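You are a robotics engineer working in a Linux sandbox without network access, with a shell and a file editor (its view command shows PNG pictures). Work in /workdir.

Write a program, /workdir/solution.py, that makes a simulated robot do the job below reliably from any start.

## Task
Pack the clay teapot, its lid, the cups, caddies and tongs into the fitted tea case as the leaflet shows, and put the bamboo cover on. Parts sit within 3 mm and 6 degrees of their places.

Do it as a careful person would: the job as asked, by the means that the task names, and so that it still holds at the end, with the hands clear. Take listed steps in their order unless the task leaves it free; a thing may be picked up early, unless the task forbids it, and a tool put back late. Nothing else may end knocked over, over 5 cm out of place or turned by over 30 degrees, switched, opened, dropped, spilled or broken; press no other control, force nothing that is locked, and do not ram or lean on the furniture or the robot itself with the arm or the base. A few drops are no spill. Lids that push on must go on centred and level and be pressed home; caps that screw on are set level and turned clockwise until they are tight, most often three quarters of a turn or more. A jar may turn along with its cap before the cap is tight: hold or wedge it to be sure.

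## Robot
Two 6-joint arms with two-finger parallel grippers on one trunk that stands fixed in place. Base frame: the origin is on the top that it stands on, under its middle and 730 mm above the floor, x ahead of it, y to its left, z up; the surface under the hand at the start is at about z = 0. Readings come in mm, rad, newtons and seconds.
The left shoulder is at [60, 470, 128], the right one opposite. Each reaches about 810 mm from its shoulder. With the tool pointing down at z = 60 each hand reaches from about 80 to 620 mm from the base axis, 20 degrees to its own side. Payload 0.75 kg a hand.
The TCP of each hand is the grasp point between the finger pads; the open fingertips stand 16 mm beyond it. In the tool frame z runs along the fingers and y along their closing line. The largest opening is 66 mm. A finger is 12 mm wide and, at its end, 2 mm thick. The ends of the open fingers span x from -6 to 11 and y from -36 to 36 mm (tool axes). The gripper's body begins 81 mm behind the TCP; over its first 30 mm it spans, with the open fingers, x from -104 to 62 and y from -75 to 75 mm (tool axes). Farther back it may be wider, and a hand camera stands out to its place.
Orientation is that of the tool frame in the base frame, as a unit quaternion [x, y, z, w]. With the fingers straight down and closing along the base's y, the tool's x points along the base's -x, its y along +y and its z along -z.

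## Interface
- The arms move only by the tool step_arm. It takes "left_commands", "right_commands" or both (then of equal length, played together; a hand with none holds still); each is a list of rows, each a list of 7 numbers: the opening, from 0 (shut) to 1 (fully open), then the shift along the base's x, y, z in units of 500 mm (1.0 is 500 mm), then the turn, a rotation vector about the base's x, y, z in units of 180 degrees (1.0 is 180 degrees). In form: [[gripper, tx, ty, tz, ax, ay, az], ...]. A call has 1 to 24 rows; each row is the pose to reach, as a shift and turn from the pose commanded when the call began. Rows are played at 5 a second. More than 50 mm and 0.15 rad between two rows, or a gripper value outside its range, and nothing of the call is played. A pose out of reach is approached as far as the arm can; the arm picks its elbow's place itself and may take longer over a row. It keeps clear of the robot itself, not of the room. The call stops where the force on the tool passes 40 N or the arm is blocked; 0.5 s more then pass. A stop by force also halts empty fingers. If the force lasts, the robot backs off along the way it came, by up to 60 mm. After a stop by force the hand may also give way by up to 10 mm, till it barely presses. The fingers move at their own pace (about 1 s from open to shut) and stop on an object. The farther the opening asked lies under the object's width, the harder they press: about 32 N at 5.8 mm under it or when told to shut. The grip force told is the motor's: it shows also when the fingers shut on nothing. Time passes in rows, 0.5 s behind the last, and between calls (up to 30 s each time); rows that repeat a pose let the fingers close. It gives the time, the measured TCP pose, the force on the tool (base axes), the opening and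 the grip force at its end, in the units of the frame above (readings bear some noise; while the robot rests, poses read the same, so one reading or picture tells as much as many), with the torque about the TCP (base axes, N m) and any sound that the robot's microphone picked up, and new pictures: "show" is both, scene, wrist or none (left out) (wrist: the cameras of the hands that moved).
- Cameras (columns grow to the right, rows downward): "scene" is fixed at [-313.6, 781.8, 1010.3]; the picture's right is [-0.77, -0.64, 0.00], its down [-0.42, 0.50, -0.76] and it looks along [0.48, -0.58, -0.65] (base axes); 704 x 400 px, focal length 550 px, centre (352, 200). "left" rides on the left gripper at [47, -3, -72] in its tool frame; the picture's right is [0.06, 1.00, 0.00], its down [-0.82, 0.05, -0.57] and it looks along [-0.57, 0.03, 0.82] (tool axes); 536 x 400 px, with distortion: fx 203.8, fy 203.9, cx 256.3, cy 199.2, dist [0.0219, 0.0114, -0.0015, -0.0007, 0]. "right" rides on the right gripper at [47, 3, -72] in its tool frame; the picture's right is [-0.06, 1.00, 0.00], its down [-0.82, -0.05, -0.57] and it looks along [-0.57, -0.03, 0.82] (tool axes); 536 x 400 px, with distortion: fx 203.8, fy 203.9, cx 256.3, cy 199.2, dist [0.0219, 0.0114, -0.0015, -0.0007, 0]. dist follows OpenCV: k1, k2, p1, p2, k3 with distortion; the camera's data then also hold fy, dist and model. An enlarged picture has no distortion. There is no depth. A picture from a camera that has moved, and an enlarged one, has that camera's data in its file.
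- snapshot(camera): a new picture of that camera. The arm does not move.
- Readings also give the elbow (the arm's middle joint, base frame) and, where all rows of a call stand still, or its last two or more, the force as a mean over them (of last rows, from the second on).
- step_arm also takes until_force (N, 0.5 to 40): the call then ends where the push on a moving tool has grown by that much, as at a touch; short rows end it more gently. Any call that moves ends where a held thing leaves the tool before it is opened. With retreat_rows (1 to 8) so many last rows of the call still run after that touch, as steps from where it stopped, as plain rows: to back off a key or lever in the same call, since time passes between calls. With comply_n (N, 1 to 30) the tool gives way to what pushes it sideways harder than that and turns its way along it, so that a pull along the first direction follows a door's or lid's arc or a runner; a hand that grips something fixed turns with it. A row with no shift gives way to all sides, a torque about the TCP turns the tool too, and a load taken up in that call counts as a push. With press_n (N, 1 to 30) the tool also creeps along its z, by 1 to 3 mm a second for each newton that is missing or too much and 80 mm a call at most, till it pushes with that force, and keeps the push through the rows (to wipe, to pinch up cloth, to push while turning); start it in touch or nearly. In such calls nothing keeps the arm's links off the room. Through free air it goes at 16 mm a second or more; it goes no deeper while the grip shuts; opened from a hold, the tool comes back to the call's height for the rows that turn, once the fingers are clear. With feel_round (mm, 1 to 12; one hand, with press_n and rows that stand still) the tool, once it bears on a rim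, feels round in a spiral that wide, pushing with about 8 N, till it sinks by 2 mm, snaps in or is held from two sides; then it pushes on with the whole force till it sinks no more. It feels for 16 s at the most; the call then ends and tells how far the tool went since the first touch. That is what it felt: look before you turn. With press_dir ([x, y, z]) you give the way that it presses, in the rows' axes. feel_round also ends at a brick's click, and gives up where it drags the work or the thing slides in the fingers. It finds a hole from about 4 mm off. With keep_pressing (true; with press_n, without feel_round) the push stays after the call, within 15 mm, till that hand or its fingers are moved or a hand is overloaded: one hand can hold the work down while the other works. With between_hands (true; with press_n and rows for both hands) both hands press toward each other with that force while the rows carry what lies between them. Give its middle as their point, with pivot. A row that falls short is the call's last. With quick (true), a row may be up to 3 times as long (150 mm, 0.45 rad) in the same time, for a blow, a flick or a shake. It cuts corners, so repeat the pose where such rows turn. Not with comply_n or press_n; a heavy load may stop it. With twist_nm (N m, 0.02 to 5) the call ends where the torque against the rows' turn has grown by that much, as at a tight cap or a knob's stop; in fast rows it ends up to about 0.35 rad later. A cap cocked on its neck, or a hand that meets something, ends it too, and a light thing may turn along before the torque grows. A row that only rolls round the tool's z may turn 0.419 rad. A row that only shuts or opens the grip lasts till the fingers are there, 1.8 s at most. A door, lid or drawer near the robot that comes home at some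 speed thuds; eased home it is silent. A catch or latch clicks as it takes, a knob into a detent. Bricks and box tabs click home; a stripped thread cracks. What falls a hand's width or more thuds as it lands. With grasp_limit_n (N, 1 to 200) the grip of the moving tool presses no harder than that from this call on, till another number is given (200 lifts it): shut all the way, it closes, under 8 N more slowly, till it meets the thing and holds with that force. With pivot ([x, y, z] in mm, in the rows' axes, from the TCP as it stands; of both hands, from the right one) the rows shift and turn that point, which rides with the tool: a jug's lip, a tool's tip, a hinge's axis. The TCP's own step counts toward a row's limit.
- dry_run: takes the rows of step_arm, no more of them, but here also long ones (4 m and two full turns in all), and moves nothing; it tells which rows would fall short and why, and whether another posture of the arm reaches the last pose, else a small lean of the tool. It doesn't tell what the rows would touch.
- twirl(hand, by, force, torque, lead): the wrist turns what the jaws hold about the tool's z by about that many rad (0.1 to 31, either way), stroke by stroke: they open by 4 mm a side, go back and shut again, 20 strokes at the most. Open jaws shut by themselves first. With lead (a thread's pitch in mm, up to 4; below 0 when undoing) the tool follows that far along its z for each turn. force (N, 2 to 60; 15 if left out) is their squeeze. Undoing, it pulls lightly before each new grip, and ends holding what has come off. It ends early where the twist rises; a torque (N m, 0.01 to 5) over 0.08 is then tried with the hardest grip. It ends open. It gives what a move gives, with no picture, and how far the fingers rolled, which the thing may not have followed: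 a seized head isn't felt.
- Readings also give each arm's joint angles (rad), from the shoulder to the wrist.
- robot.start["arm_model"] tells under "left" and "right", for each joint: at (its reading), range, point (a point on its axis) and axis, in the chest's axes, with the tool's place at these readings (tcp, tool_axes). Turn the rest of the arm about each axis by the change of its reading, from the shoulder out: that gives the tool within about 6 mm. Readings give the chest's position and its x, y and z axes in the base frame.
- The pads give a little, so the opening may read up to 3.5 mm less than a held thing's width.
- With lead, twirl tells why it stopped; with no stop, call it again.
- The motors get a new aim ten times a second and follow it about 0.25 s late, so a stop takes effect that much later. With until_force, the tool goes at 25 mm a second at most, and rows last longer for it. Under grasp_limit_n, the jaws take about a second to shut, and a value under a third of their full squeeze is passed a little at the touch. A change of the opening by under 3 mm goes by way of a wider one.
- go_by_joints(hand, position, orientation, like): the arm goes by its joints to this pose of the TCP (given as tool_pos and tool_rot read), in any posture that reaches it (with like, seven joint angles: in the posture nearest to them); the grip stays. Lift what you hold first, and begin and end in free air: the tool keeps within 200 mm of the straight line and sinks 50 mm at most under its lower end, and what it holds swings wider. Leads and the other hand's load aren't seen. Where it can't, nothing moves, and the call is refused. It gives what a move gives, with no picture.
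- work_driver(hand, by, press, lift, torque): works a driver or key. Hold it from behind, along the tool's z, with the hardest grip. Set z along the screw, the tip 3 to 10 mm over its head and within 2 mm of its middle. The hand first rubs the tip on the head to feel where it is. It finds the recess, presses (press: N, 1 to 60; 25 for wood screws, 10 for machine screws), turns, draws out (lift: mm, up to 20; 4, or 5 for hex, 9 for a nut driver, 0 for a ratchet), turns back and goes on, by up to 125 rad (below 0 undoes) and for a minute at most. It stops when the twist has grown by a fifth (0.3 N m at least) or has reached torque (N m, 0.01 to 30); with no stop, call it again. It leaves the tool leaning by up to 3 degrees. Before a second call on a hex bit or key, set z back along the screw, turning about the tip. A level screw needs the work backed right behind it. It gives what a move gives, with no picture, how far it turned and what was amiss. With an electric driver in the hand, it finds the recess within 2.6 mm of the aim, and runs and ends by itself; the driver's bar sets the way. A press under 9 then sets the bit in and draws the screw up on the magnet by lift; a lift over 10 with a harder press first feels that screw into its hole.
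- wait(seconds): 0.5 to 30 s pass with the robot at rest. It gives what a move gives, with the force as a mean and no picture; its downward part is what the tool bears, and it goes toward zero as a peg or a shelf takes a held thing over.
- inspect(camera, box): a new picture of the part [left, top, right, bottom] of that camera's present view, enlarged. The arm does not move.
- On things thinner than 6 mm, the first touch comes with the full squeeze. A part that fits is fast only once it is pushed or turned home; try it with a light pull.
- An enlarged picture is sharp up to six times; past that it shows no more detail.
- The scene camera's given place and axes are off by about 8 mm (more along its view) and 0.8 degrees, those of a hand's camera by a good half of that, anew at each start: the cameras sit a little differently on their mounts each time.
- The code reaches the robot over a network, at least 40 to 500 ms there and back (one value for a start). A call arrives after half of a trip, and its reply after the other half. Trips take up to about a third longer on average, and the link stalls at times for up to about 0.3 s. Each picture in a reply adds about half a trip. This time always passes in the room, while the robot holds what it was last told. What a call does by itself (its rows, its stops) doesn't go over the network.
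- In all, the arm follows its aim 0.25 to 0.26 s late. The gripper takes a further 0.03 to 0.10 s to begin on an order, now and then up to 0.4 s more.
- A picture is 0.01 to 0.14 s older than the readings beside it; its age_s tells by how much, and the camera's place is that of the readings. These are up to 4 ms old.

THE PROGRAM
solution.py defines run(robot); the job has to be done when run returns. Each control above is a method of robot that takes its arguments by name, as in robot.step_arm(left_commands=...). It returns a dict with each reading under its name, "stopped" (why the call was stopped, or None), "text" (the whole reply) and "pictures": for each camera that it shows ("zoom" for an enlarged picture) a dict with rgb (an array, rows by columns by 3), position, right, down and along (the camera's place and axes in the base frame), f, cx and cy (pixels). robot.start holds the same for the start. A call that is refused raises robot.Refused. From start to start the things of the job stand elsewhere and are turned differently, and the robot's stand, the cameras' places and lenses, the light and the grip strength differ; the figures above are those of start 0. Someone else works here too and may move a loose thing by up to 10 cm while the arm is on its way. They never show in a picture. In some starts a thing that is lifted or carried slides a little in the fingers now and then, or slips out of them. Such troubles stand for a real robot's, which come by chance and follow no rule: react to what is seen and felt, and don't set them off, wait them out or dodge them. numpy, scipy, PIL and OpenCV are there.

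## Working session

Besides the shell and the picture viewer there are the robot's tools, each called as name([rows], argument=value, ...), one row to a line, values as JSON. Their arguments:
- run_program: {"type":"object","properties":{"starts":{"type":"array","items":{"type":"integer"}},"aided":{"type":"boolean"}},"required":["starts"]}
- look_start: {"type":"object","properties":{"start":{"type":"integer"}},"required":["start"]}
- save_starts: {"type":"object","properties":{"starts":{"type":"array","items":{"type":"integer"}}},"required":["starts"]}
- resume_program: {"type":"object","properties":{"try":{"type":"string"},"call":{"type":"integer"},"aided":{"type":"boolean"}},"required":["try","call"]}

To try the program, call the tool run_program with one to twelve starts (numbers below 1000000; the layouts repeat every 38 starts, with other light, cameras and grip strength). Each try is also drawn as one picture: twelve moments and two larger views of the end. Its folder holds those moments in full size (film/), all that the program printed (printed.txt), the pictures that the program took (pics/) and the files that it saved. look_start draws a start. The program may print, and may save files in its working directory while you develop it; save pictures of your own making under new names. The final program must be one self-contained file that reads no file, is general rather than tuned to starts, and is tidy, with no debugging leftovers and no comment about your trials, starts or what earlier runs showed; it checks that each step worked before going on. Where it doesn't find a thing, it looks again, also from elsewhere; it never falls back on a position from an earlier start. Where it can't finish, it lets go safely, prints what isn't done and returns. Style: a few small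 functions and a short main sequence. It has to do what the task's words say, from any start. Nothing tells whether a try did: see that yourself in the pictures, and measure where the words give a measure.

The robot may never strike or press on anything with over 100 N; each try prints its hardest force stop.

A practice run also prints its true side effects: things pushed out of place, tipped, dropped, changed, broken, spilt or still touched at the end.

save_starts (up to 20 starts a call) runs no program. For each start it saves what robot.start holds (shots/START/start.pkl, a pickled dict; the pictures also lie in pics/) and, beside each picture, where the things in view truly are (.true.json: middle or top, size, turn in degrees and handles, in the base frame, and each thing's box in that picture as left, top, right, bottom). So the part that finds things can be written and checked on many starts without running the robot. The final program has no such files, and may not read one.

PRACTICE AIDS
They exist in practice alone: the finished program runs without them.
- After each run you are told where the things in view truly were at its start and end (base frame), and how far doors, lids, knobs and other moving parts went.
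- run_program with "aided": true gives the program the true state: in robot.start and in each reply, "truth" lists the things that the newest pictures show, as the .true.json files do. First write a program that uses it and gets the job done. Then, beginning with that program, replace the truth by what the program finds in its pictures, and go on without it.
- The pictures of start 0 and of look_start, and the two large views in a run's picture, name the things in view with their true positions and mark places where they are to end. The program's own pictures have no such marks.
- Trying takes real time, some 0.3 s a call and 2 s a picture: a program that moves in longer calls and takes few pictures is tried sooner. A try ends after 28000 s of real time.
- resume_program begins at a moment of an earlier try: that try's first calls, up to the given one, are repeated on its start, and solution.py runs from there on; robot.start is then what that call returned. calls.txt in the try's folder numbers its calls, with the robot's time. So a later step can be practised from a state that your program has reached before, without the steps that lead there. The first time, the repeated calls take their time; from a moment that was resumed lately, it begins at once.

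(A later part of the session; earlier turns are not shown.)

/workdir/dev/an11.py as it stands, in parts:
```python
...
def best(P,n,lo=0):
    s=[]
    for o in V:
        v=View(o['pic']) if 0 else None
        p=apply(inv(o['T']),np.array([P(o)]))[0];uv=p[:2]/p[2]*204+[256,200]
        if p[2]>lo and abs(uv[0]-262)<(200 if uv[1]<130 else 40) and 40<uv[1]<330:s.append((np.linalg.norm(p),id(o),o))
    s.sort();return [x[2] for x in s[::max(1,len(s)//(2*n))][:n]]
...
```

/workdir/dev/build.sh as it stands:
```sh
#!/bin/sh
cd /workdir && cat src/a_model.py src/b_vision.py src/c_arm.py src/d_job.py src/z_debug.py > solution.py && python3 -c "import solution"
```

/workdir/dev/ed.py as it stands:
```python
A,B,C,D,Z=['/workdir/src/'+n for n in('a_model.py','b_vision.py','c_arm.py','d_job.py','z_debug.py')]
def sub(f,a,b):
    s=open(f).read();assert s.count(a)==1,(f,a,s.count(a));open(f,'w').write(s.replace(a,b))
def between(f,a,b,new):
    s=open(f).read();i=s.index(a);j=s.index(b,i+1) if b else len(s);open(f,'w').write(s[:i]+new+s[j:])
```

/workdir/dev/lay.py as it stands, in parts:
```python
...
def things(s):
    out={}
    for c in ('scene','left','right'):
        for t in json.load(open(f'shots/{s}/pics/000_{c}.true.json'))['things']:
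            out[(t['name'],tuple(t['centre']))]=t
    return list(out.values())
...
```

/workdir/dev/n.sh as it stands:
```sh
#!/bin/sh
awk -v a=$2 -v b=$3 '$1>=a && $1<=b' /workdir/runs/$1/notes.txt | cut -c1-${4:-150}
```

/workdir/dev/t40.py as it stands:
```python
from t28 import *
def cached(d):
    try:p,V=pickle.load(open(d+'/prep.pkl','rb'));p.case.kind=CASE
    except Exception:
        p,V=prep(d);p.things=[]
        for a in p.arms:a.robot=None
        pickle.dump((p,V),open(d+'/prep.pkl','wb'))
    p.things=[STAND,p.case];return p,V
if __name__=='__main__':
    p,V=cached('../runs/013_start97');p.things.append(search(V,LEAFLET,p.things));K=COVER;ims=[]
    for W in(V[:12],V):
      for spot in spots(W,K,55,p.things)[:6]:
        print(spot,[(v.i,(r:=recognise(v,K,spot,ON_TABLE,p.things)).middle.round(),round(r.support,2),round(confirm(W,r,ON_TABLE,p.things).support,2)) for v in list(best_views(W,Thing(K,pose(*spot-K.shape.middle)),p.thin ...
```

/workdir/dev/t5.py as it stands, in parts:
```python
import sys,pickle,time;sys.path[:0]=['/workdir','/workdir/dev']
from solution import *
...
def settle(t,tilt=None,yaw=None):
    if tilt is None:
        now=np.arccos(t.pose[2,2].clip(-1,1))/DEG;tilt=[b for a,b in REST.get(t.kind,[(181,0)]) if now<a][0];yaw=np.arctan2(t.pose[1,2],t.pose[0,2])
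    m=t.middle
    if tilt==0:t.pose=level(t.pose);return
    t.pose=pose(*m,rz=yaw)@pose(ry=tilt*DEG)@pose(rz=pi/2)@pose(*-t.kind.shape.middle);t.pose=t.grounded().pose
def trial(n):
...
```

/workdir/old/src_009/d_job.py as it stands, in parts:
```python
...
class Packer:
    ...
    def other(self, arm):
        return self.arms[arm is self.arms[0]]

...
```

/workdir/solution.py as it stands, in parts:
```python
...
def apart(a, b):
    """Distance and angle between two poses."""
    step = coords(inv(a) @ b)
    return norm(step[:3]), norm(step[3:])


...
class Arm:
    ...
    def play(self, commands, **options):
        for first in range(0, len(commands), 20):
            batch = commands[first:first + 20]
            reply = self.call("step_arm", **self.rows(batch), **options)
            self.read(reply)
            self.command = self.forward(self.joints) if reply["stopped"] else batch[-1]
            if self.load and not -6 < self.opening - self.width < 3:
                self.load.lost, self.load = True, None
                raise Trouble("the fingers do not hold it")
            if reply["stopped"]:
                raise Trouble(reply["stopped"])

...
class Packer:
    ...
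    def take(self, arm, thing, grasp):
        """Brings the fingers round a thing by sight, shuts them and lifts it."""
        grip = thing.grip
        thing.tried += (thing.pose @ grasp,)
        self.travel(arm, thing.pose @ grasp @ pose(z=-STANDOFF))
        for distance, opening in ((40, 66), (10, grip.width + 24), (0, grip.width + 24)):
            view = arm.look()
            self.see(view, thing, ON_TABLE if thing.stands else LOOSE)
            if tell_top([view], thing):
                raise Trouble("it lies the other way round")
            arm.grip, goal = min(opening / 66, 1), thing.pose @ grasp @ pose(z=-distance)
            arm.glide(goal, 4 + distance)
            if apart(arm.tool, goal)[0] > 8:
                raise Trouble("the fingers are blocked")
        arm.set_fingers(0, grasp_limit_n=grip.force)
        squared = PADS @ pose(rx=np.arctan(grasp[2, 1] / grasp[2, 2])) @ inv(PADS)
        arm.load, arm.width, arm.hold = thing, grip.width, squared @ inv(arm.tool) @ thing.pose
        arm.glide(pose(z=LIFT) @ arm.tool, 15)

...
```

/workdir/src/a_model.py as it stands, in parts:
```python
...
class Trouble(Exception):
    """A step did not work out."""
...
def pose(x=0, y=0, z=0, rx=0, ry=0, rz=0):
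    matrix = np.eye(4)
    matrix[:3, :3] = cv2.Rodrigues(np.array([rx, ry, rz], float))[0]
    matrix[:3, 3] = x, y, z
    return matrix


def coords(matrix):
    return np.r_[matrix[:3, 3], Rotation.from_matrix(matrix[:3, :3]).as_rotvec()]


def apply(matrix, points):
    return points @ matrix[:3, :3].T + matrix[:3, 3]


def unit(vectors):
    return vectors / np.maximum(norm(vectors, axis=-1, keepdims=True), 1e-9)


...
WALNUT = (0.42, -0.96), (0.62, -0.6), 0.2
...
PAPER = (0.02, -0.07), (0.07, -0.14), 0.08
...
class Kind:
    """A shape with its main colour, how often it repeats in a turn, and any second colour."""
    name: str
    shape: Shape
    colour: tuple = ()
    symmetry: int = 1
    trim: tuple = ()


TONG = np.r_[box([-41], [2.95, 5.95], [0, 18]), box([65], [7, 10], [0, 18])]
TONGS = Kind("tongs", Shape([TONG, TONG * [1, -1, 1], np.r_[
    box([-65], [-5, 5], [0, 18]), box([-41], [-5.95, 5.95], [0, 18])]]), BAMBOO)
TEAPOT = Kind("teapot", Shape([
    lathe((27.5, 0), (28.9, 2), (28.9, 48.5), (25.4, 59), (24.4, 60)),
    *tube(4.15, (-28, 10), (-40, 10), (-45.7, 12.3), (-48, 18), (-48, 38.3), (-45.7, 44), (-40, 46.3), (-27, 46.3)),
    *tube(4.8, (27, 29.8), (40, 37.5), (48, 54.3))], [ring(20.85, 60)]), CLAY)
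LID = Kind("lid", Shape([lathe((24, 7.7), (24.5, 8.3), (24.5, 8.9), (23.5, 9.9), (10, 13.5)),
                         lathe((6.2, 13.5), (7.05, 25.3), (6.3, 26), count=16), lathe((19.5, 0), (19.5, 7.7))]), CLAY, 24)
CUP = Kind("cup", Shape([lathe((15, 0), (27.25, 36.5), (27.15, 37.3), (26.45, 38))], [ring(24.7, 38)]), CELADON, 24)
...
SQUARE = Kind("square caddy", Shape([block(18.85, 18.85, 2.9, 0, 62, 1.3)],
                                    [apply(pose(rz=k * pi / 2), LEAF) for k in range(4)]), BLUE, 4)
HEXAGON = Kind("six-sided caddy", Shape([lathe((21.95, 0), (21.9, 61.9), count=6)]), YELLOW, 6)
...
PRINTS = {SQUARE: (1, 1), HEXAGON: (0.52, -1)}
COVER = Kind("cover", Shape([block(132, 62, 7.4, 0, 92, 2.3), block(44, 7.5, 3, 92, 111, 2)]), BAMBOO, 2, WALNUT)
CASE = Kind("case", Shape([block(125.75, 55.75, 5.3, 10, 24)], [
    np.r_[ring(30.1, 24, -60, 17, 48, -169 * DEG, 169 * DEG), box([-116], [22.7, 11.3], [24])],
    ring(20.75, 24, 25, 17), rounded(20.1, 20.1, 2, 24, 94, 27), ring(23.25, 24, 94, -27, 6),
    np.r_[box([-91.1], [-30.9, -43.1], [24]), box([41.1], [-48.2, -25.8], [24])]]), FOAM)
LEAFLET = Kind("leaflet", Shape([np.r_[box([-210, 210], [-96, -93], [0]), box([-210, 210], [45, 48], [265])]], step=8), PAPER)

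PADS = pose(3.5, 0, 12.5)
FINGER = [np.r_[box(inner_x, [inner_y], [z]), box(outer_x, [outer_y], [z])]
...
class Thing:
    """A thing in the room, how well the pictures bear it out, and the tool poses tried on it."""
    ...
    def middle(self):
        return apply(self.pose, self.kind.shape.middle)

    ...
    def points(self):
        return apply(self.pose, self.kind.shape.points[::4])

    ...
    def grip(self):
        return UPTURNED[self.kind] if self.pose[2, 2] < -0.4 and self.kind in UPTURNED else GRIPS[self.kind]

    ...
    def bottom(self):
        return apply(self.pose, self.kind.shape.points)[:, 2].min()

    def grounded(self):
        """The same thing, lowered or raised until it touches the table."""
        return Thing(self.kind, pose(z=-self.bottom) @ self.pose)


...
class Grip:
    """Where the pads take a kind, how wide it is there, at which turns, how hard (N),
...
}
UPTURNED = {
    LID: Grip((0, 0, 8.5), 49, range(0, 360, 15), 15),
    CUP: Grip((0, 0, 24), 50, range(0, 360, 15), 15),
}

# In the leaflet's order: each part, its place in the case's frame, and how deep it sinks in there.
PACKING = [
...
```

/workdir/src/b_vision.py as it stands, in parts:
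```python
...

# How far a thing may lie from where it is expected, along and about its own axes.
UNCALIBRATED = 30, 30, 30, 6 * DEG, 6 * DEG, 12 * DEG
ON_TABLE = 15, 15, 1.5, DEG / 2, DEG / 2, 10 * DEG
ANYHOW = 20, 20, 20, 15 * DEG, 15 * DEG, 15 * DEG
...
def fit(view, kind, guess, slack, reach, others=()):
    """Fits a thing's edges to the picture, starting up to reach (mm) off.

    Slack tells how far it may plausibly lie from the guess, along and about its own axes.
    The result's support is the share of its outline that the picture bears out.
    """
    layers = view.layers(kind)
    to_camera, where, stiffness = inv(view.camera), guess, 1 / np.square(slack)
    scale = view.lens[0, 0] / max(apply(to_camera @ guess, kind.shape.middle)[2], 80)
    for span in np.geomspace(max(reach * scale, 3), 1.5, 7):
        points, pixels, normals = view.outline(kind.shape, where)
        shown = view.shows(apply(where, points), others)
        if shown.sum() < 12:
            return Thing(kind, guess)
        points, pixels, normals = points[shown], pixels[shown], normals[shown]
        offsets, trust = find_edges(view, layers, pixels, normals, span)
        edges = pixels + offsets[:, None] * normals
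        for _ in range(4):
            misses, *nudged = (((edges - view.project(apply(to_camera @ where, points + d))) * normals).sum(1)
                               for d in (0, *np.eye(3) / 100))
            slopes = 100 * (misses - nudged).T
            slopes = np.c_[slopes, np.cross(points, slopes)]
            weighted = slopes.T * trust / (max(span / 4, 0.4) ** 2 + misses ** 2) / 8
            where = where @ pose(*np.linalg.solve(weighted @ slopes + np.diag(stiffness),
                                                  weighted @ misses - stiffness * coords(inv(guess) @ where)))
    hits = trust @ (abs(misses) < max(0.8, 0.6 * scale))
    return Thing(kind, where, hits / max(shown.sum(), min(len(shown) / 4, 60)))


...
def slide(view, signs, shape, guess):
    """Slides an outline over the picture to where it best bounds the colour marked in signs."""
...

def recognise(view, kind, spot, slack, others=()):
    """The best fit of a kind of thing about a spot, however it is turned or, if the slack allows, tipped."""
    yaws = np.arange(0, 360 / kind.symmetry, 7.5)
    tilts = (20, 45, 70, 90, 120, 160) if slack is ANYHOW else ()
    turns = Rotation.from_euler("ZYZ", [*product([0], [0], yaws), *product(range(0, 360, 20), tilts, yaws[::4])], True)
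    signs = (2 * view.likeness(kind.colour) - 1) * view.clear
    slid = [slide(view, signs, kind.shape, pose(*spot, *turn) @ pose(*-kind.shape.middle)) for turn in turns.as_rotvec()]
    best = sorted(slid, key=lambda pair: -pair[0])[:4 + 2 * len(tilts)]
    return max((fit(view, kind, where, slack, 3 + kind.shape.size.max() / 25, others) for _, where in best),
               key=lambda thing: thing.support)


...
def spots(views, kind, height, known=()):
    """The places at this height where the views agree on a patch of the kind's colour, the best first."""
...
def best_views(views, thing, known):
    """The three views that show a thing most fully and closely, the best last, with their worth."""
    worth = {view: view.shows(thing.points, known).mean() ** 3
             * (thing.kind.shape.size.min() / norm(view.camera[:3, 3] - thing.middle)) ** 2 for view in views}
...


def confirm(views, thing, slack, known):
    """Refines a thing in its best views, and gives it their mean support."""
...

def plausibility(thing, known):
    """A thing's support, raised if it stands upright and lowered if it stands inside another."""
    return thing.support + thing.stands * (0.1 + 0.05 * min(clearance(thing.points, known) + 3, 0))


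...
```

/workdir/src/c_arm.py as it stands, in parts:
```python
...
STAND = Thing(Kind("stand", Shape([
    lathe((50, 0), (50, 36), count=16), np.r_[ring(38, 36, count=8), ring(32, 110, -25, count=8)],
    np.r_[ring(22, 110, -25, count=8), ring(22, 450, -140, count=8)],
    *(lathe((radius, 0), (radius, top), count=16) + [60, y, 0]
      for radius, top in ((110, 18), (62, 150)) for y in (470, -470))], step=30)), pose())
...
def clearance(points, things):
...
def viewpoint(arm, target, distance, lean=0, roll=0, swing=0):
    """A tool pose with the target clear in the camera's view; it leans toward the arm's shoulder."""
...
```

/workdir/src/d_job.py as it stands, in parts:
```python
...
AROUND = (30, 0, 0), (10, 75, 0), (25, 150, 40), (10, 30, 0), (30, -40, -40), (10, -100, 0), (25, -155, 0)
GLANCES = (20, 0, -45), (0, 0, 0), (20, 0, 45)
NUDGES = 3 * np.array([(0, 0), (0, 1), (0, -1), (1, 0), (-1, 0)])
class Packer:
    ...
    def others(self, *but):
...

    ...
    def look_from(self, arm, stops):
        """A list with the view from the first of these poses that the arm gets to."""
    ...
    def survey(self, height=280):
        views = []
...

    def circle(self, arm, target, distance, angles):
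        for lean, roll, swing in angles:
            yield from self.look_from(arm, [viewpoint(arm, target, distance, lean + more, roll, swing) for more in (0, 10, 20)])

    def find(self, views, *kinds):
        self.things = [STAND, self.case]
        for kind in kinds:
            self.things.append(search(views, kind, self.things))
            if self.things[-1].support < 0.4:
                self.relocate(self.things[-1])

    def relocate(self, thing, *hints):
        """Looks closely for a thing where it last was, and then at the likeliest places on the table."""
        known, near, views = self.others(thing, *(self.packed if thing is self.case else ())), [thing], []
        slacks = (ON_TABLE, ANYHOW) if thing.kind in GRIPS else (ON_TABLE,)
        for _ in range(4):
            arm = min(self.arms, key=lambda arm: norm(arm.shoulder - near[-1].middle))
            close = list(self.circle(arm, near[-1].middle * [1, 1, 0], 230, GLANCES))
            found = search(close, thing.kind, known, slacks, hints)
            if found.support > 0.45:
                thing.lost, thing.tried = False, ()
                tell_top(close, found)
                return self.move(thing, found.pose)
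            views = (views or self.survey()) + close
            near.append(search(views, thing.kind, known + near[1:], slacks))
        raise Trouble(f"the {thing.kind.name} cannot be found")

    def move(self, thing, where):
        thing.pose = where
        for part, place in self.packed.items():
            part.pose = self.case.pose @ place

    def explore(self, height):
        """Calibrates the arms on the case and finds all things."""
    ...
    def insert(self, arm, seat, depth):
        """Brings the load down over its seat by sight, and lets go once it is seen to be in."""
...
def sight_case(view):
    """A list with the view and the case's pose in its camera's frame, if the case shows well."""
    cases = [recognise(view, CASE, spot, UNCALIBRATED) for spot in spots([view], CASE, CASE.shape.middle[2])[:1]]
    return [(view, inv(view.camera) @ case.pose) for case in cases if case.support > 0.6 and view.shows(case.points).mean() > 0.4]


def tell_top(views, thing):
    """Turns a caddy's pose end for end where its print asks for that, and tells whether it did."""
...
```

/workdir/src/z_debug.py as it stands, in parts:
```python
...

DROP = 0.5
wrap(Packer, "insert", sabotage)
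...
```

```bash
cd /workdir/dev; export OMP_NUM_THREADS=1; cat > /tmp/e7.py <<'EOF'
import sys;sys.path.insert(0,'/workdir/dev')
from ed import *
sub(B,'''    to_camera, where, stiffness = inv(view.camera), guess, 1 / np.square(slack)
''','''    to_camera, where, axes = inv(view.camera), guess, np.kron(np.eye(2), guess[:3, :3])
    stiffness = axes.T / np.square(slack) @ axes
''')
sub(B,"weighted @ slopes + np.diag(stiffness)","weighted @ slopes + stiffness")
sub(B,"stiffness * coords(","stiffness @ coords(")
sub(B,"from the guess, along and about its own axes.","from the guess.")
sub(B,"along and about its own axes.","along and about the room's axes.")
between(B,"def recognise(","    signs = ",'''def postures(kind, tilts):
    """A kind's turns: for each pair of a tilt and a spin about its own axis (degrees), all headings."""
    angles = [(yaw, tilt, spin) for tilt, spin in tilts
              for yaw in (range(0, 360, 15) if tilt else np.arange(0, 360 / kind.symmetry, 7.5))]
    return [pose(0, 0, 0, *turn) for turn in Rotation.from_euler("ZYZ", angles, degrees=True).as_rotvec()]


def recognise(view, kind, spot, slack, others=(), floor=0, tilts=UPRIGHT):
    """The best fit of a kind of thing that rests about a spot, on a floor of this height."""
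    guesses = [pose(z=floor) @ Thing(kind, pose(*spot) @ turn @ pose(*-kind.shape.middle)).grounded().pose
               for turn in postures(kind, tilts)]
''')
between(B,"    slid = [slide(","    return max((fit(",'''    best = sorted((slide(view, signs, kind.shape, guess) for guess in guesses), key=lambda pair: -pair[0])
''')
sub(B,"for _, where in best),","for _, where in best[:min(4 * len(tilts), 12)]),")
between(B,"def plausibility(","",'''def candidates(views, kind, known, count=6, slack=ON_TABLE, floor=0, tilts=UPRIGHT):
    """Fits of a kind of thing at so many of its likeliest spots."""
    for spot in spots(views, kind, floor + kind.shape.middle[2], known)[:count]:
        for view in best_views(views, Thing(kind, pose(*spot - kind.shape.middle)), known):
            thing = recognise(view, kind, spot, slack, known, floor, tilts)
            if norm(thing.middle - spot) < kind.shape.size.max():
                yield confirm(views, thing, slack, known)


def search(views, kind, known, hints=(), fallen=False):
    """The likeliest thing of a kind, apart from the known things. Hints are poses that it may well have.

    One that may have fallen is also sought lying, on the case, and leaning on something.
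    """
    found = [Thing(kind, pose()), *candidates(views, kind, known),
             *(confirm(views, Thing(kind, hint), ON_TABLE, known) for hint in hints)]
    if fallen:
        for floor, tilts in (0, LYING[kind]), (24, UPRIGHT), (24, LYING[kind]):
            found += candidates(views, kind, known, 3, ON_TABLE, floor, tilts)
        for tilts in ((20, 0), (20, 90), *UPRIGHT), tuple(product((45, 80, 120), range(0, 360 // kind.symmetry, 45))):
            found += [Thing(kind, thing.pose, thing.support - 0.1) for thing in candidates(views, kind, known, 2, ANYHOW, 12, tilts)]
    return max(found, key=lambda thing: thing.support + 0.05 * thing.stands * min(clearance(thing.points, known) + 3, 0))
''')
sub(A,'''PADS = pose(3.5''','''# The ways in which each kind can rest, as a tilt and a spin about its own axis (degrees).
UPRIGHT = [(0, 0)]
LYING = {TONGS: [(90, 90)], TEAPOT: [(90, 60), (90, 120), (90, 240), (90, 300)], LID: [(137.5, 0)], CUP: [(72, 0), (180, 0)],
         SQUARE: [(90, 0)], HEXAGON: [(90, 30)], COVER: [(90, 90)]}

PADS = pose(3.5''')
sub(D,"recognise(view, CASE, spot, UNCALIBRATED)","recognise(view, CASE, spot, UNCALIBRATED, floor=10)")
EOF
python3 /tmp/e7.py; ./build.sh; sed -i "s/^    r=S.search.*/    r=S.search(e['V'],K,known,[seat],True)/" t38.py; timeout 570 python3 t38.py 6 19 25 27 28 35 40 43 46 49 53 54 55
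```

```text
6 t94/308 cup true tilt 72 z 20: sup 0.63 err 2 tilt 71 
19 102/163 teapot true tilt 90 z 27: sup 0.51 err 1 tilt 90 
25 102/682 cover true tilt 7 z 73: sup 0.51 err 48 tilt 80 BAD
27 103/355 square caddy true tilt 90 z 19: sup 0.47 err 2 tilt 90 
28 103/575 square caddy true tilt 90 z 20: sup 0.56 err 3 tilt 90 
35 106/363 cup true tilt 72 z 20: sup 0.31 err 10 tilt 71 BAD
40 109/145 tongs true tilt 0 z 24: sup 0.68 err 1 tilt 0 
43 109/388 cup true tilt 72 z 19: sup 0.58 err 1 tilt 71 
46 109/922 cup true tilt 17 z 44: sup 0.47 err 9 tilt 0 BAD
49 109/1315 cover true tilt 13 z 68: sup 0.64 err 15 tilt 50 BAD
53 110/349 cup true tilt 72 z 21: sup 0.56 err 5 tilt 71 
54 110/719 square caddy true tilt 0 z 55: sup 0.43 err 1 tilt 0 
55 110/871 cover true tilt 0 z 55: sup 0.67 err 1 tilt 0 
9 13 time 25.0
```

```bash
cd /workdir/dev; export OMP_NUM_THREADS=1; timeout 570 python3 t38.py 19 35 46 53 54 49
```

```text
19 102/163 teapot true tilt 90 z 27: sup 0.51 err 1 tilt 90 
35 106/363 cup true tilt 72 z 20: sup 0.31 err 10 tilt 71 BAD
46 109/922 cup true tilt 17 z 44: sup 0.47 err 9 tilt 0 BAD
53 110/349 cup true tilt 72 z 21: sup 0.56 err 5 tilt 71 
54 110/719 square caddy true tilt 0 z 55: sup 0.43 err 1 tilt 0 
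49 109/1315 cover true tilt 13 z 68: sup 0.64 err 15 tilt 50 BAD
3 6 time 29.0
```

View /workdir/dev/a.png

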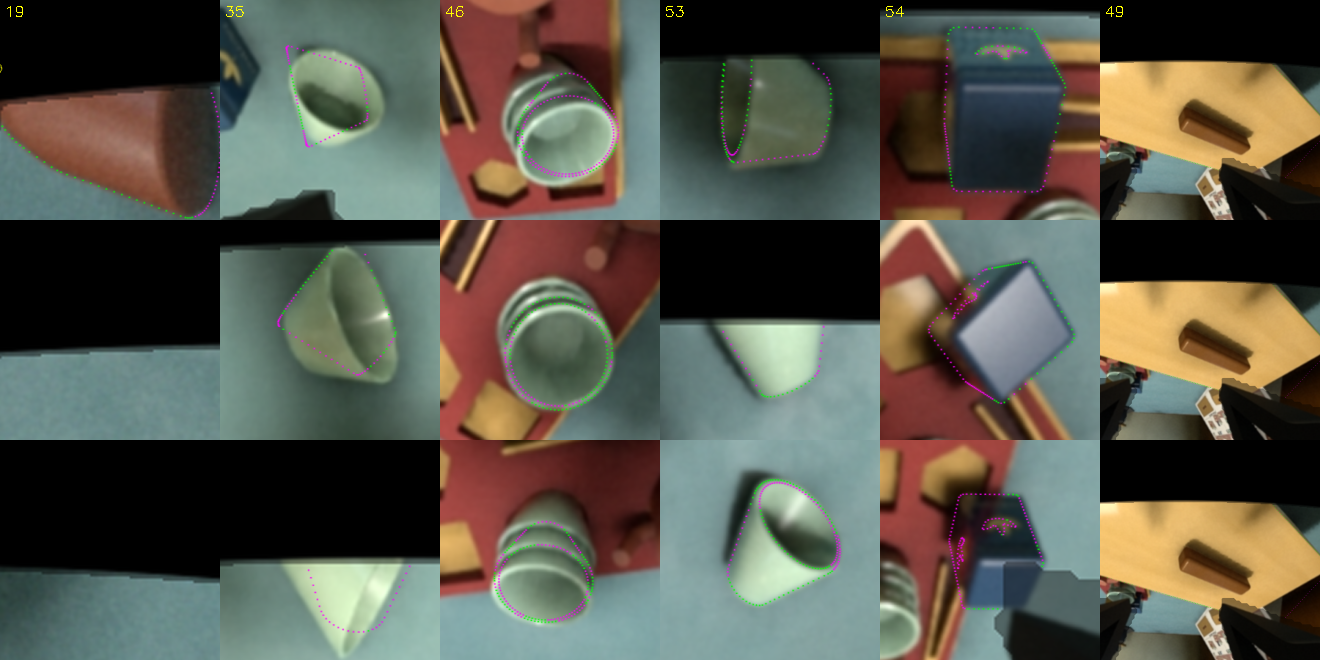

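```bash
cd /workdir/dev; export OMP_NUM_THREADS=1; cat > /tmp/e8.py <<'EOF'
import sys;sys.path.insert(0,'/workdir/dev')
from ed import *
sub(D,", floor=10)",")")
sub(A,"        return apply(self.pose, self.kind.shape.points)[:, 2].min()","        points = self.kind.shape.points\n        return apply(self.pose, points)[:, 2].min() - points[:, 2].min()")
sub(A,'''"""A shape with its main colour, how often it repeats in a turn, and any second colour."""''','''"""A shape with its main colour, how often it repeats in a turn, any second colour,
    and the share of its outline that the pictures must bear out for a find to be sure."""''')
sub(A,"    trim: tuple = ()\n","    trim: tuple = ()\n    sure: float = 0.5\n")
sub(A,"BAMBOO, 2, WALNUT)","BAMBOO, 2, WALNUT, 0.75)")
sub(A,"step=8), PAPER)","step=8),\n               PAPER, sure=0.4)")
sub(A,"UPTURNED[self.kind] if self.pose[2, 2] < -0.4 and self.kind in UPTURNED else","TIPPED[self.kind] if self.pose[2, 2] < 0.15 and self.kind in TIPPED else")
between(A,"UPTURNED = {","# In the leaflet's",'''# The grips that serve only to right a thing which has tipped over.
TIPPED = {
    TEAPOT: Grip((0, 0, 36), 58, range(45, 360, 90), 200, leans=range(0)),
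    LID: Grip((0, 0, 8.5), 49, range(0, 360, 15), 15, leans=range(0)),
    CUP: Grip((0, 0, 24), 50, range(0, 360, 15), 15, leans=range(0)),
}

''')
sub(D,"GLANCES = (20, 0, -45), (0, 0, 0), (20, 0, 45)","GLANCES = (20, 0, -45), (20, 0, 45), (0, -90, 0)")
between(D,"    def circle(self","    def move(self",'''    def circle(self, arm, target, distance, angles):
        for lean, roll, swing in angles:
            inward = unit((arm.shoulder - target) * [1, 1, 0])
            yield from self.look_from(arm, [viewpoint(arm, target + short * inward, distance, lean + more, roll, swing)
                                            for short, more in product((0, 80, 160), (0, 10, 20))])

    def find(self, views, *kinds):
        earlier, self.things = self.things, [STAND, self.case]
        for kind in kinds:
            thing = search(views, kind, self.things, [other.pose for other in earlier if other.kind is kind])
            self.things.append(thing)
            if thing.support < kind.sure:
                self.relocate(thing)

    def relocate(self, thing, *hints):
        """Looks closely for a thing where it last was, then over the whole table, then at the likeliest places."""
        known, near, views = self.others(thing, *(self.packed if thing is self.case else ())), [thing], []
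        kind, hints = thing.kind, (thing.pose, *hints)
        for enough in kind.sure - np.linspace(0, 0.12, 0 if kind is LEAFLET else 4):
            arm = min(self.arms, key=lambda arm: norm(arm.shoulder - near[-1].middle))
            close = list(self.circle(arm, near[-1].middle * [1, 1, 0], 180 + kind.shape.size[2], GLANCES))
            found = search(close, kind, known, hints, kind in LYING)
            if found.support < enough:
                views = (views or self.survey()) + close
                found = search(views, kind, known + near[1:], hints, kind in LYING)
            if found.support >= enough:
                thing.lost, thing.tried = False, ()
                tell_top(close, found)
                return self.move(thing, found.pose)
            near.append(found)
        raise Trouble(f"the {kind.name} cannot be found")

''')
EOF
python3 /tmp/e8.py; sed -i 's/^DROP = 0.5$/DROP = 0/' ../src/z_debug.py; ./build.sh; cat > t30.py <<'EOF'
from t40 import *
import multiprocessing as mp,os
def one(d):
    p,V=cached(d)
    T=list({(t['name'],tuple(t['centre'])):t for v in V for t in v.truth or []}.values());out=[];t0=time.time()
    G=p.case.pose@inv(tr(T,CASE)[0].pose)
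    for K in (LEAFLET, COVER, TEAPOT, LID, CUP, CUP, CUP, CUP, HEXAGON, SQUARE, TONGS):
        r=search(V,K,p.things);p.things.append(r);e=min([norm(apply(G,t.centre)-r.middle) for t in tr(T,K)] or [0]);out.append('%2d%s'%(min(99,100*r.support),'/E%d'%e if e>(45 if K is LEAFLET else 9) else ''))
    print(d[-3:],*out,round(time.time()-t0),'s',flush=True)
mp.Pool(2).map(one,sys.argv[1:],1)
EOF
timeout 560 python3 t30.py ../runs/013_start97 ../runs/014_start10{1,4,7}
```

```text
t97 91 92 64 82 70 67 65 59 90 58 60 79 s
101 97 88 73 85 76 73 72 60 88 66 75 91 s
104 92 78 62 84 61 56 54 39 79 70 52 92 s
107 97 94 70 86 94 82 75 67 95 79 80 90 s
```

```bash
cd /workdir; dev/n.sh 014_start109 108 134 140 | grep -v "see case"; echo; dev/n.sh 014_start102 150 200 140 | grep -v "glide" | head -24; echo; dev/n.sh 014_start106 612 760 130 | grep -v "glide [ilr]\|miss\|see case" | head -60
```

```text
108   glide insert 57.04 (0.6 -0.9 -0.5 | 0.1 0.4 -0.0) [0.9, -3.2, 6.1]
109  see tongs 0.70 (0.0 -0.0 0.0 | -0.0 -0.0 -0.0) miss (0.9 0.9 16.7 | 0.1 -0.4 -0.0) TRUE(0.6 1.6 18.0 tilt 0)
110   glide insert 52.21 (0.3 -0.5 1.0 | 0.0 -0.2 -0.1) [0.3, 1.1, 3.9]
111   glide lower 48.21 (1.3 0.5 -0.2 | -0.1 0.1 -0.1) [1.7, -2.9, 5.4]
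112   glide lower 45.54 (0.1 0.3 0.2 | -0.1 0.1 0.0) [1.9, -3.1, 5.8]
113   glide lower 42.87 (-0.5 0.6 -1.5 | -0.1 0.2 0.0) [-0.9, -2.6, 10.0]
114   glide lower 40.21 (-0.3 0.3 -2.5 | 0.0 0.3 0.0) [-0.2, -1.7, 10.5]
115  see tongs 0.78 (0.8 0.4 1.1 | 0.3 -2.5 -0.9) miss (1.0 0.1 3.5 | 0.3 -2.8 -1.0) TRUE(0.6 0.6 4.0 tilt 4)
117   glide release 106.10 (1.4 1.2 3.4 | -0.4 -0.3 0.0) [-1.0, 1.7, -7.5]
119 CHECK tongs 0.79 (2.7 -1.3 -12.4 | -2.8 -7.5 -0.6) miss (2.7 -1.3 -12.4 | -2.8 -7.5 -0.6) TRUE(0.6 -0.4 4.0 tilt 9)
119 TROUBLE it does not sit right ['lenient_pack', 'pack', 'bring', 'check']
121   glide back_off 155.90 (1.2 0.7 1.3 | -0.1 -0.0 -0.2) [0.5, 0.9, -7.3]
132 FOUND tongs 0.68 [243. 128.  28.] tilt 3 TRUE [241. 125.  29.] 9
133 PLAN tongs left lean -10.00 [-0.99  0.1   2.11 -0.16  0.74  0.71] [-0.99  0.13  2.08 -0.14  0.79  0.69]

154  see teapot 0.82 (-0.4 -0.5 2.3 | 0.1 -0.0 0.2)
156  see teapot 0.77 (-0.1 0.4 0.0 | 0.0 -0.1 0.1)
158  see teapot 0.75 (-0.1 -0.1 -0.2 | 0.0 -0.2 -0.1)
160   shut 57.40
162 SABOTAGE teapot 18 43
163 REPLY step_arm stopped in row 11 (left hand): the held thing left the tool; the commanded pose is now the measured one ["left joints all
163 TROUBLE stopped in row 11 (left hand): the held thing left the tool; the commanded pose is now the measured one ['bring', 'sabotage', 'f
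175 FOUND teapot 0.60 [ 64. 241.  32.] tilt 53 TRUE [ 50. 242.  28.] 90
176 PLAN teapot left lean -10.00 [-1.94  0.5   1.93  0.4   1.76 -2.88] [-1.02  0.38  1.61 -0.1   1.    0.54]
176 TROUBLE there is no free way ['bring', 'take', 'travel', 'route']
177 PLAN teapot left lean -0.00 [-1.92  0.4   1.99  0.37  1.63  0.28] [-1.05  0.46  1.47  0.    1.21 -2.68]
177 TROUBLE there is no free way ['bring', 'take', 'travel', 'route']
178 PLAN teapot left lean -20.00 [-1.86  0.16  2.14  0.3   1.36  0.36] [-1.11  0.71  1.08  0.14  1.68 -2.75]
182  see teapot 0.22 (-0.8 -3.6 -2.7 | -5.0 -2.1 2.6)
182 TROUBLE no teapot in the expected place ['pack', 'bring', 'take', 'see']
194 FOUND teapot 0.72 [ 56. 239.  25.] tilt 88 TRUE [ 50. 242.  28.] 90
194 PLAN teapot
194 TROUBLE no hand can reach it ['lenient_pack', 'pack', 'bring', 'stage']

615 FOUND six-sided caddy 0.88 [ 306. -156.   29.] tilt 0 TRUE [ 312. -157.   31.] 0
615   upright 0.27
615   upright 0
615   upright 0.00
616 PLAN six-sided caddy right lean -20.00 [ 0.73  0.24  1.89  0.41  1.   -1.66] [ 0.89  0.59  1.27  0.36  1.2  -1.4 ]
619  see six-sided caddy 0.91 (2.9 3.9 2.8 | -0.1 -0.2 0.3)
619   upright 0.50
620   glide take 98.91 (-0.4 -0.1 1.5 | -0.2 0.2 0.3) [1.9, 0.8, 6.6]
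621  see six-sided caddy 0.91 (-0.7 -1.0 0.1 | 0.0 0.0 -0.1)
621   upright 0.58
622   glide take 70.83 (-0.6 -0.8 1.1 | 0.2 0.1 0.1) [2.5, 0.8, 5.6]
623  see six-sided caddy 0.92 (0.1 -0.1 0.4 | -0.0 -0.0 -0.2)
623   upright 0.63
624   glide take 61.81 (-1.0 0.2 0.0 | -0.1 0.1 0.0) [2.3, 1.8, 5.2]
625   shut 37.00
626   glide take 100.67 (-1.4 0.0 -1.3 | 0.3 0.0 -0.1) [0.6, -1.1, -9.7]
628 REPLY step_arm stopped in row 8 (right hand): the held thing left the tool; the commanded pose is now the measured one ["right
628 TROUBLE the fingers do not hold it ['insert', 'travel', 'follow', 'play']
630   glide back_off 182.04 (-8.4 1.5 -22.8 | 2.3 -0.6 -1.3) [-2.2, -1.6, -7.8]
640 FOUND six-sided caddy 0.92 [ 245. -129.   18.] tilt 90 TRUE [ 253. -134.   19.] 90
640   upright -0.00
640   upright 0.00
640   upright -0.44
640 PLAN six-sided caddy
649 PLAN six-sided caddy right lean -20.00 [ 0.93  0.17  1.98  0.42  0.89 -1.41] [ 0.89  0.59  1.27  0.36  1.2  -1.4 ]
652  see six-sided caddy 0.96 (-4.4 4.2 -5.7 | -0.5 1.5 2.4)
652   upright 0.35
653   glide take 58.16 (0.3 0.1 -0.7 | -0.4 0.1 0.4) [-1.7, 1.3, 5.7]
654  see six-sided caddy 0.87 (-0.2 -1.8 0.2 | -0.1 0.1 -0.8)
654   upright 0.24
655   glide take 37.71 (0.4 0.1 -0.2 | -0.0 0.0 -0.1) [-0.9, 3.0, 5.4]
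656  see six-sided caddy 0.96 (0.3 0.8 -0.2 | 0.0 -0.1 0.1)
656   upright 0.21
657   glide take 30.04 (0.1 0.5 -0.3 | -0.0 -0.2 0.2) [-1.5, 2.2, 5.2]
658   shut 38.60
659   glide take 69.81 (1.6 -1.3 -0.9 | -0.5 0.4 0.5) [0.1, -1.3, -9.6]
659 SETDOWN right [ 240. -120.    0.] tilt 0.00 tool 44.10
661 REPLY step_arm stopped in row 8 (right hand): the held thing left the tool; the commanded pose is now the measured one ["right
661 TROUBLE the fingers do not hold it ['set_down', 'travel', 'follow', 'play']
670 FOUND six-sided caddy 0.86 [ 298. -107.   17.] tilt 88 TRUE [ 305. -114.   19.] 90
670   upright 0.18
670   upright 0.39
670   upright 0.31
670 PLAN six-sided caddy
681  see six-sided caddy 0.99 (-3.9 0.5 -0.9 | 0.4 -0.3 0.3)
681   upright 0.71
682   glide take 67.60 (3.4 -1.0 -7.0 | -0.8 -0.9 1.1) [5.0, 4.1, 4.5]
683  see six-sided caddy 0.98 (-0.2 0.0 0.4 | -0.1 -0.4 1.9)
683   upright 0.86
684   glide take 41.05 (2.9 2.2 -8.0 | -1.3 -1.0 0.5) [2.1, 2.1, 5.1]
684 TROUBLE the fingers are blocked ['pack', 'bring', 'stage', 'take']
686   glide back_off 97.25 (1.5 4.0 -5.2 | -0.5 -1.3 0.2) [-1.6, 0.5, -7.8]
687 PLAN six-sided caddy
696 PLAN six-sided caddy right lean -20.00 [ 0.81  0.28  1.82  0.41  0.98 -1.5 ] [ 0.89  0.59  1.27  0.36  1.2  -1.4 ]
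699  see six-sided caddy 0.89 (-2.3 2.0 0.1 | 0.1 1.7 -3.2)
699   upright 0.86
700   glide take 64.90 (-3.7 -3.0 8.2 | 0.2 1.1 0.2) [18.9, 20.0, -2.7]
700 TROUBLE the fingers are blocked ['pack', 'bring', 'stage', 'take']
702   glide back_off 105.79 (-3.2 -4.0 6.6 | 0.4 0.6 -0.1) [-0.9, -1.3, -6.9]
703 PLAN six-sided caddy
```

```bash
cd /workdir/dev; export OMP_NUM_THREADS=1; cat > /tmp/e9.py <<'EOF'
import sys;sys.path.insert(0,'/workdir/dev')
from ed import *
sub(C,'''            if self.load and not -6 < self.opening - self.width < 3:''','''            if self.load and ("left the tool" in str(reply["stopped"]) or not -6 < self.opening - self.width < 3):''')
sub(D,"apart(arm.tool, goal)[0] > 8:","apart(arm.tool, goal)[0] > 8 + distance / 2:")
sub(D,"np.linspace(0, 0.12, 0 if kind is LEAFLET else 4)","np.linspace(0, 0.12, 4)")
sub(D,'''            self.things.append(thing)
            if thing.support < kind.sure:
''','''            if thing.support < kind.sure and kind is LEAFLET:
                raise Trouble("the leaflet, which the arms must avoid, cannot be found")
            self.things.append(thing)
            if thing.support < kind.sure:
''')
EOF
python3 /tmp/e9.py; ./build.sh; cd ..; sed -i 's/^REST={/REST={TEAPOT:[(43,0),(181,90)],/; s/pose(rz=pi\/2)@pose(\*-t.kind/pose(rz=pi\/2+.53*(t.kind is TEAPOT))@pose(*-t.kind/' dev/t5.py;  timeout 500 python3 dev/t5.py 2 28 $(seq 1030 1037); grep -n "^DROP" solution.py
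```

```text
2 stagings 0 12 s
28 stagings 0 14 s
1030 stagings 5 52 s
1031 stagings 5 60 s
1033 stagings 2 32 s
1034 stagings 4 39 s
1035 stagings 6 49 s
1036 stagings 5 23 s
1037 stagings 5 51 s
1275:DROP = 0multiprocessing.pool.RemoteTraceback: 
"""
Traceback (most recent call last):
  File "/workdir/solution.py", line 1284, in lenient_pack
    plain_pack(p, kind, seat, depth)
    ~~~~~~~~~~^^^^^^^^^^^^^^^^^^^^^^
  File "/workdir/solution.py", line 1078, in pack
    raise Trouble(f"the {kind.name} cannot be packed")
solution.Trouble: the lid cannot be packed

During handling of the above exception, another exception occurred:

Traceback (most recent call last):
  File "/workdir/dev/t5.py", line 39, in trial
    try:p.pack(kind,seat,depth)
        ~~~~~~^^^^^^^^^^^^^^^^^
  File "/workdir/solution.py", line 1286, in lenient_pack
    print("GAVE UP", kind.name)
    ~~~~~^^^^^^^^^^^^^^^^^^^^^^
TypeError: trial.<locals>.pr() takes 1 positional argument but 2 were given
"""

The above exception was the direct cause of the following exception:

Traceback (most recent call last):
  File "/workdir/dev/t5.py", line 47, in <module>
    mp.Pool(2).map(trial,list(map(int,sys.argv[1:])),1)
    ~~~~~~~~~~~~~~^^^^^^^^^^^^^^^^^^^^^^^^^^^^^^^^^^^^^
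TypeError: trial.<locals>.pr() takes 1 positional argument but 2 were given
```

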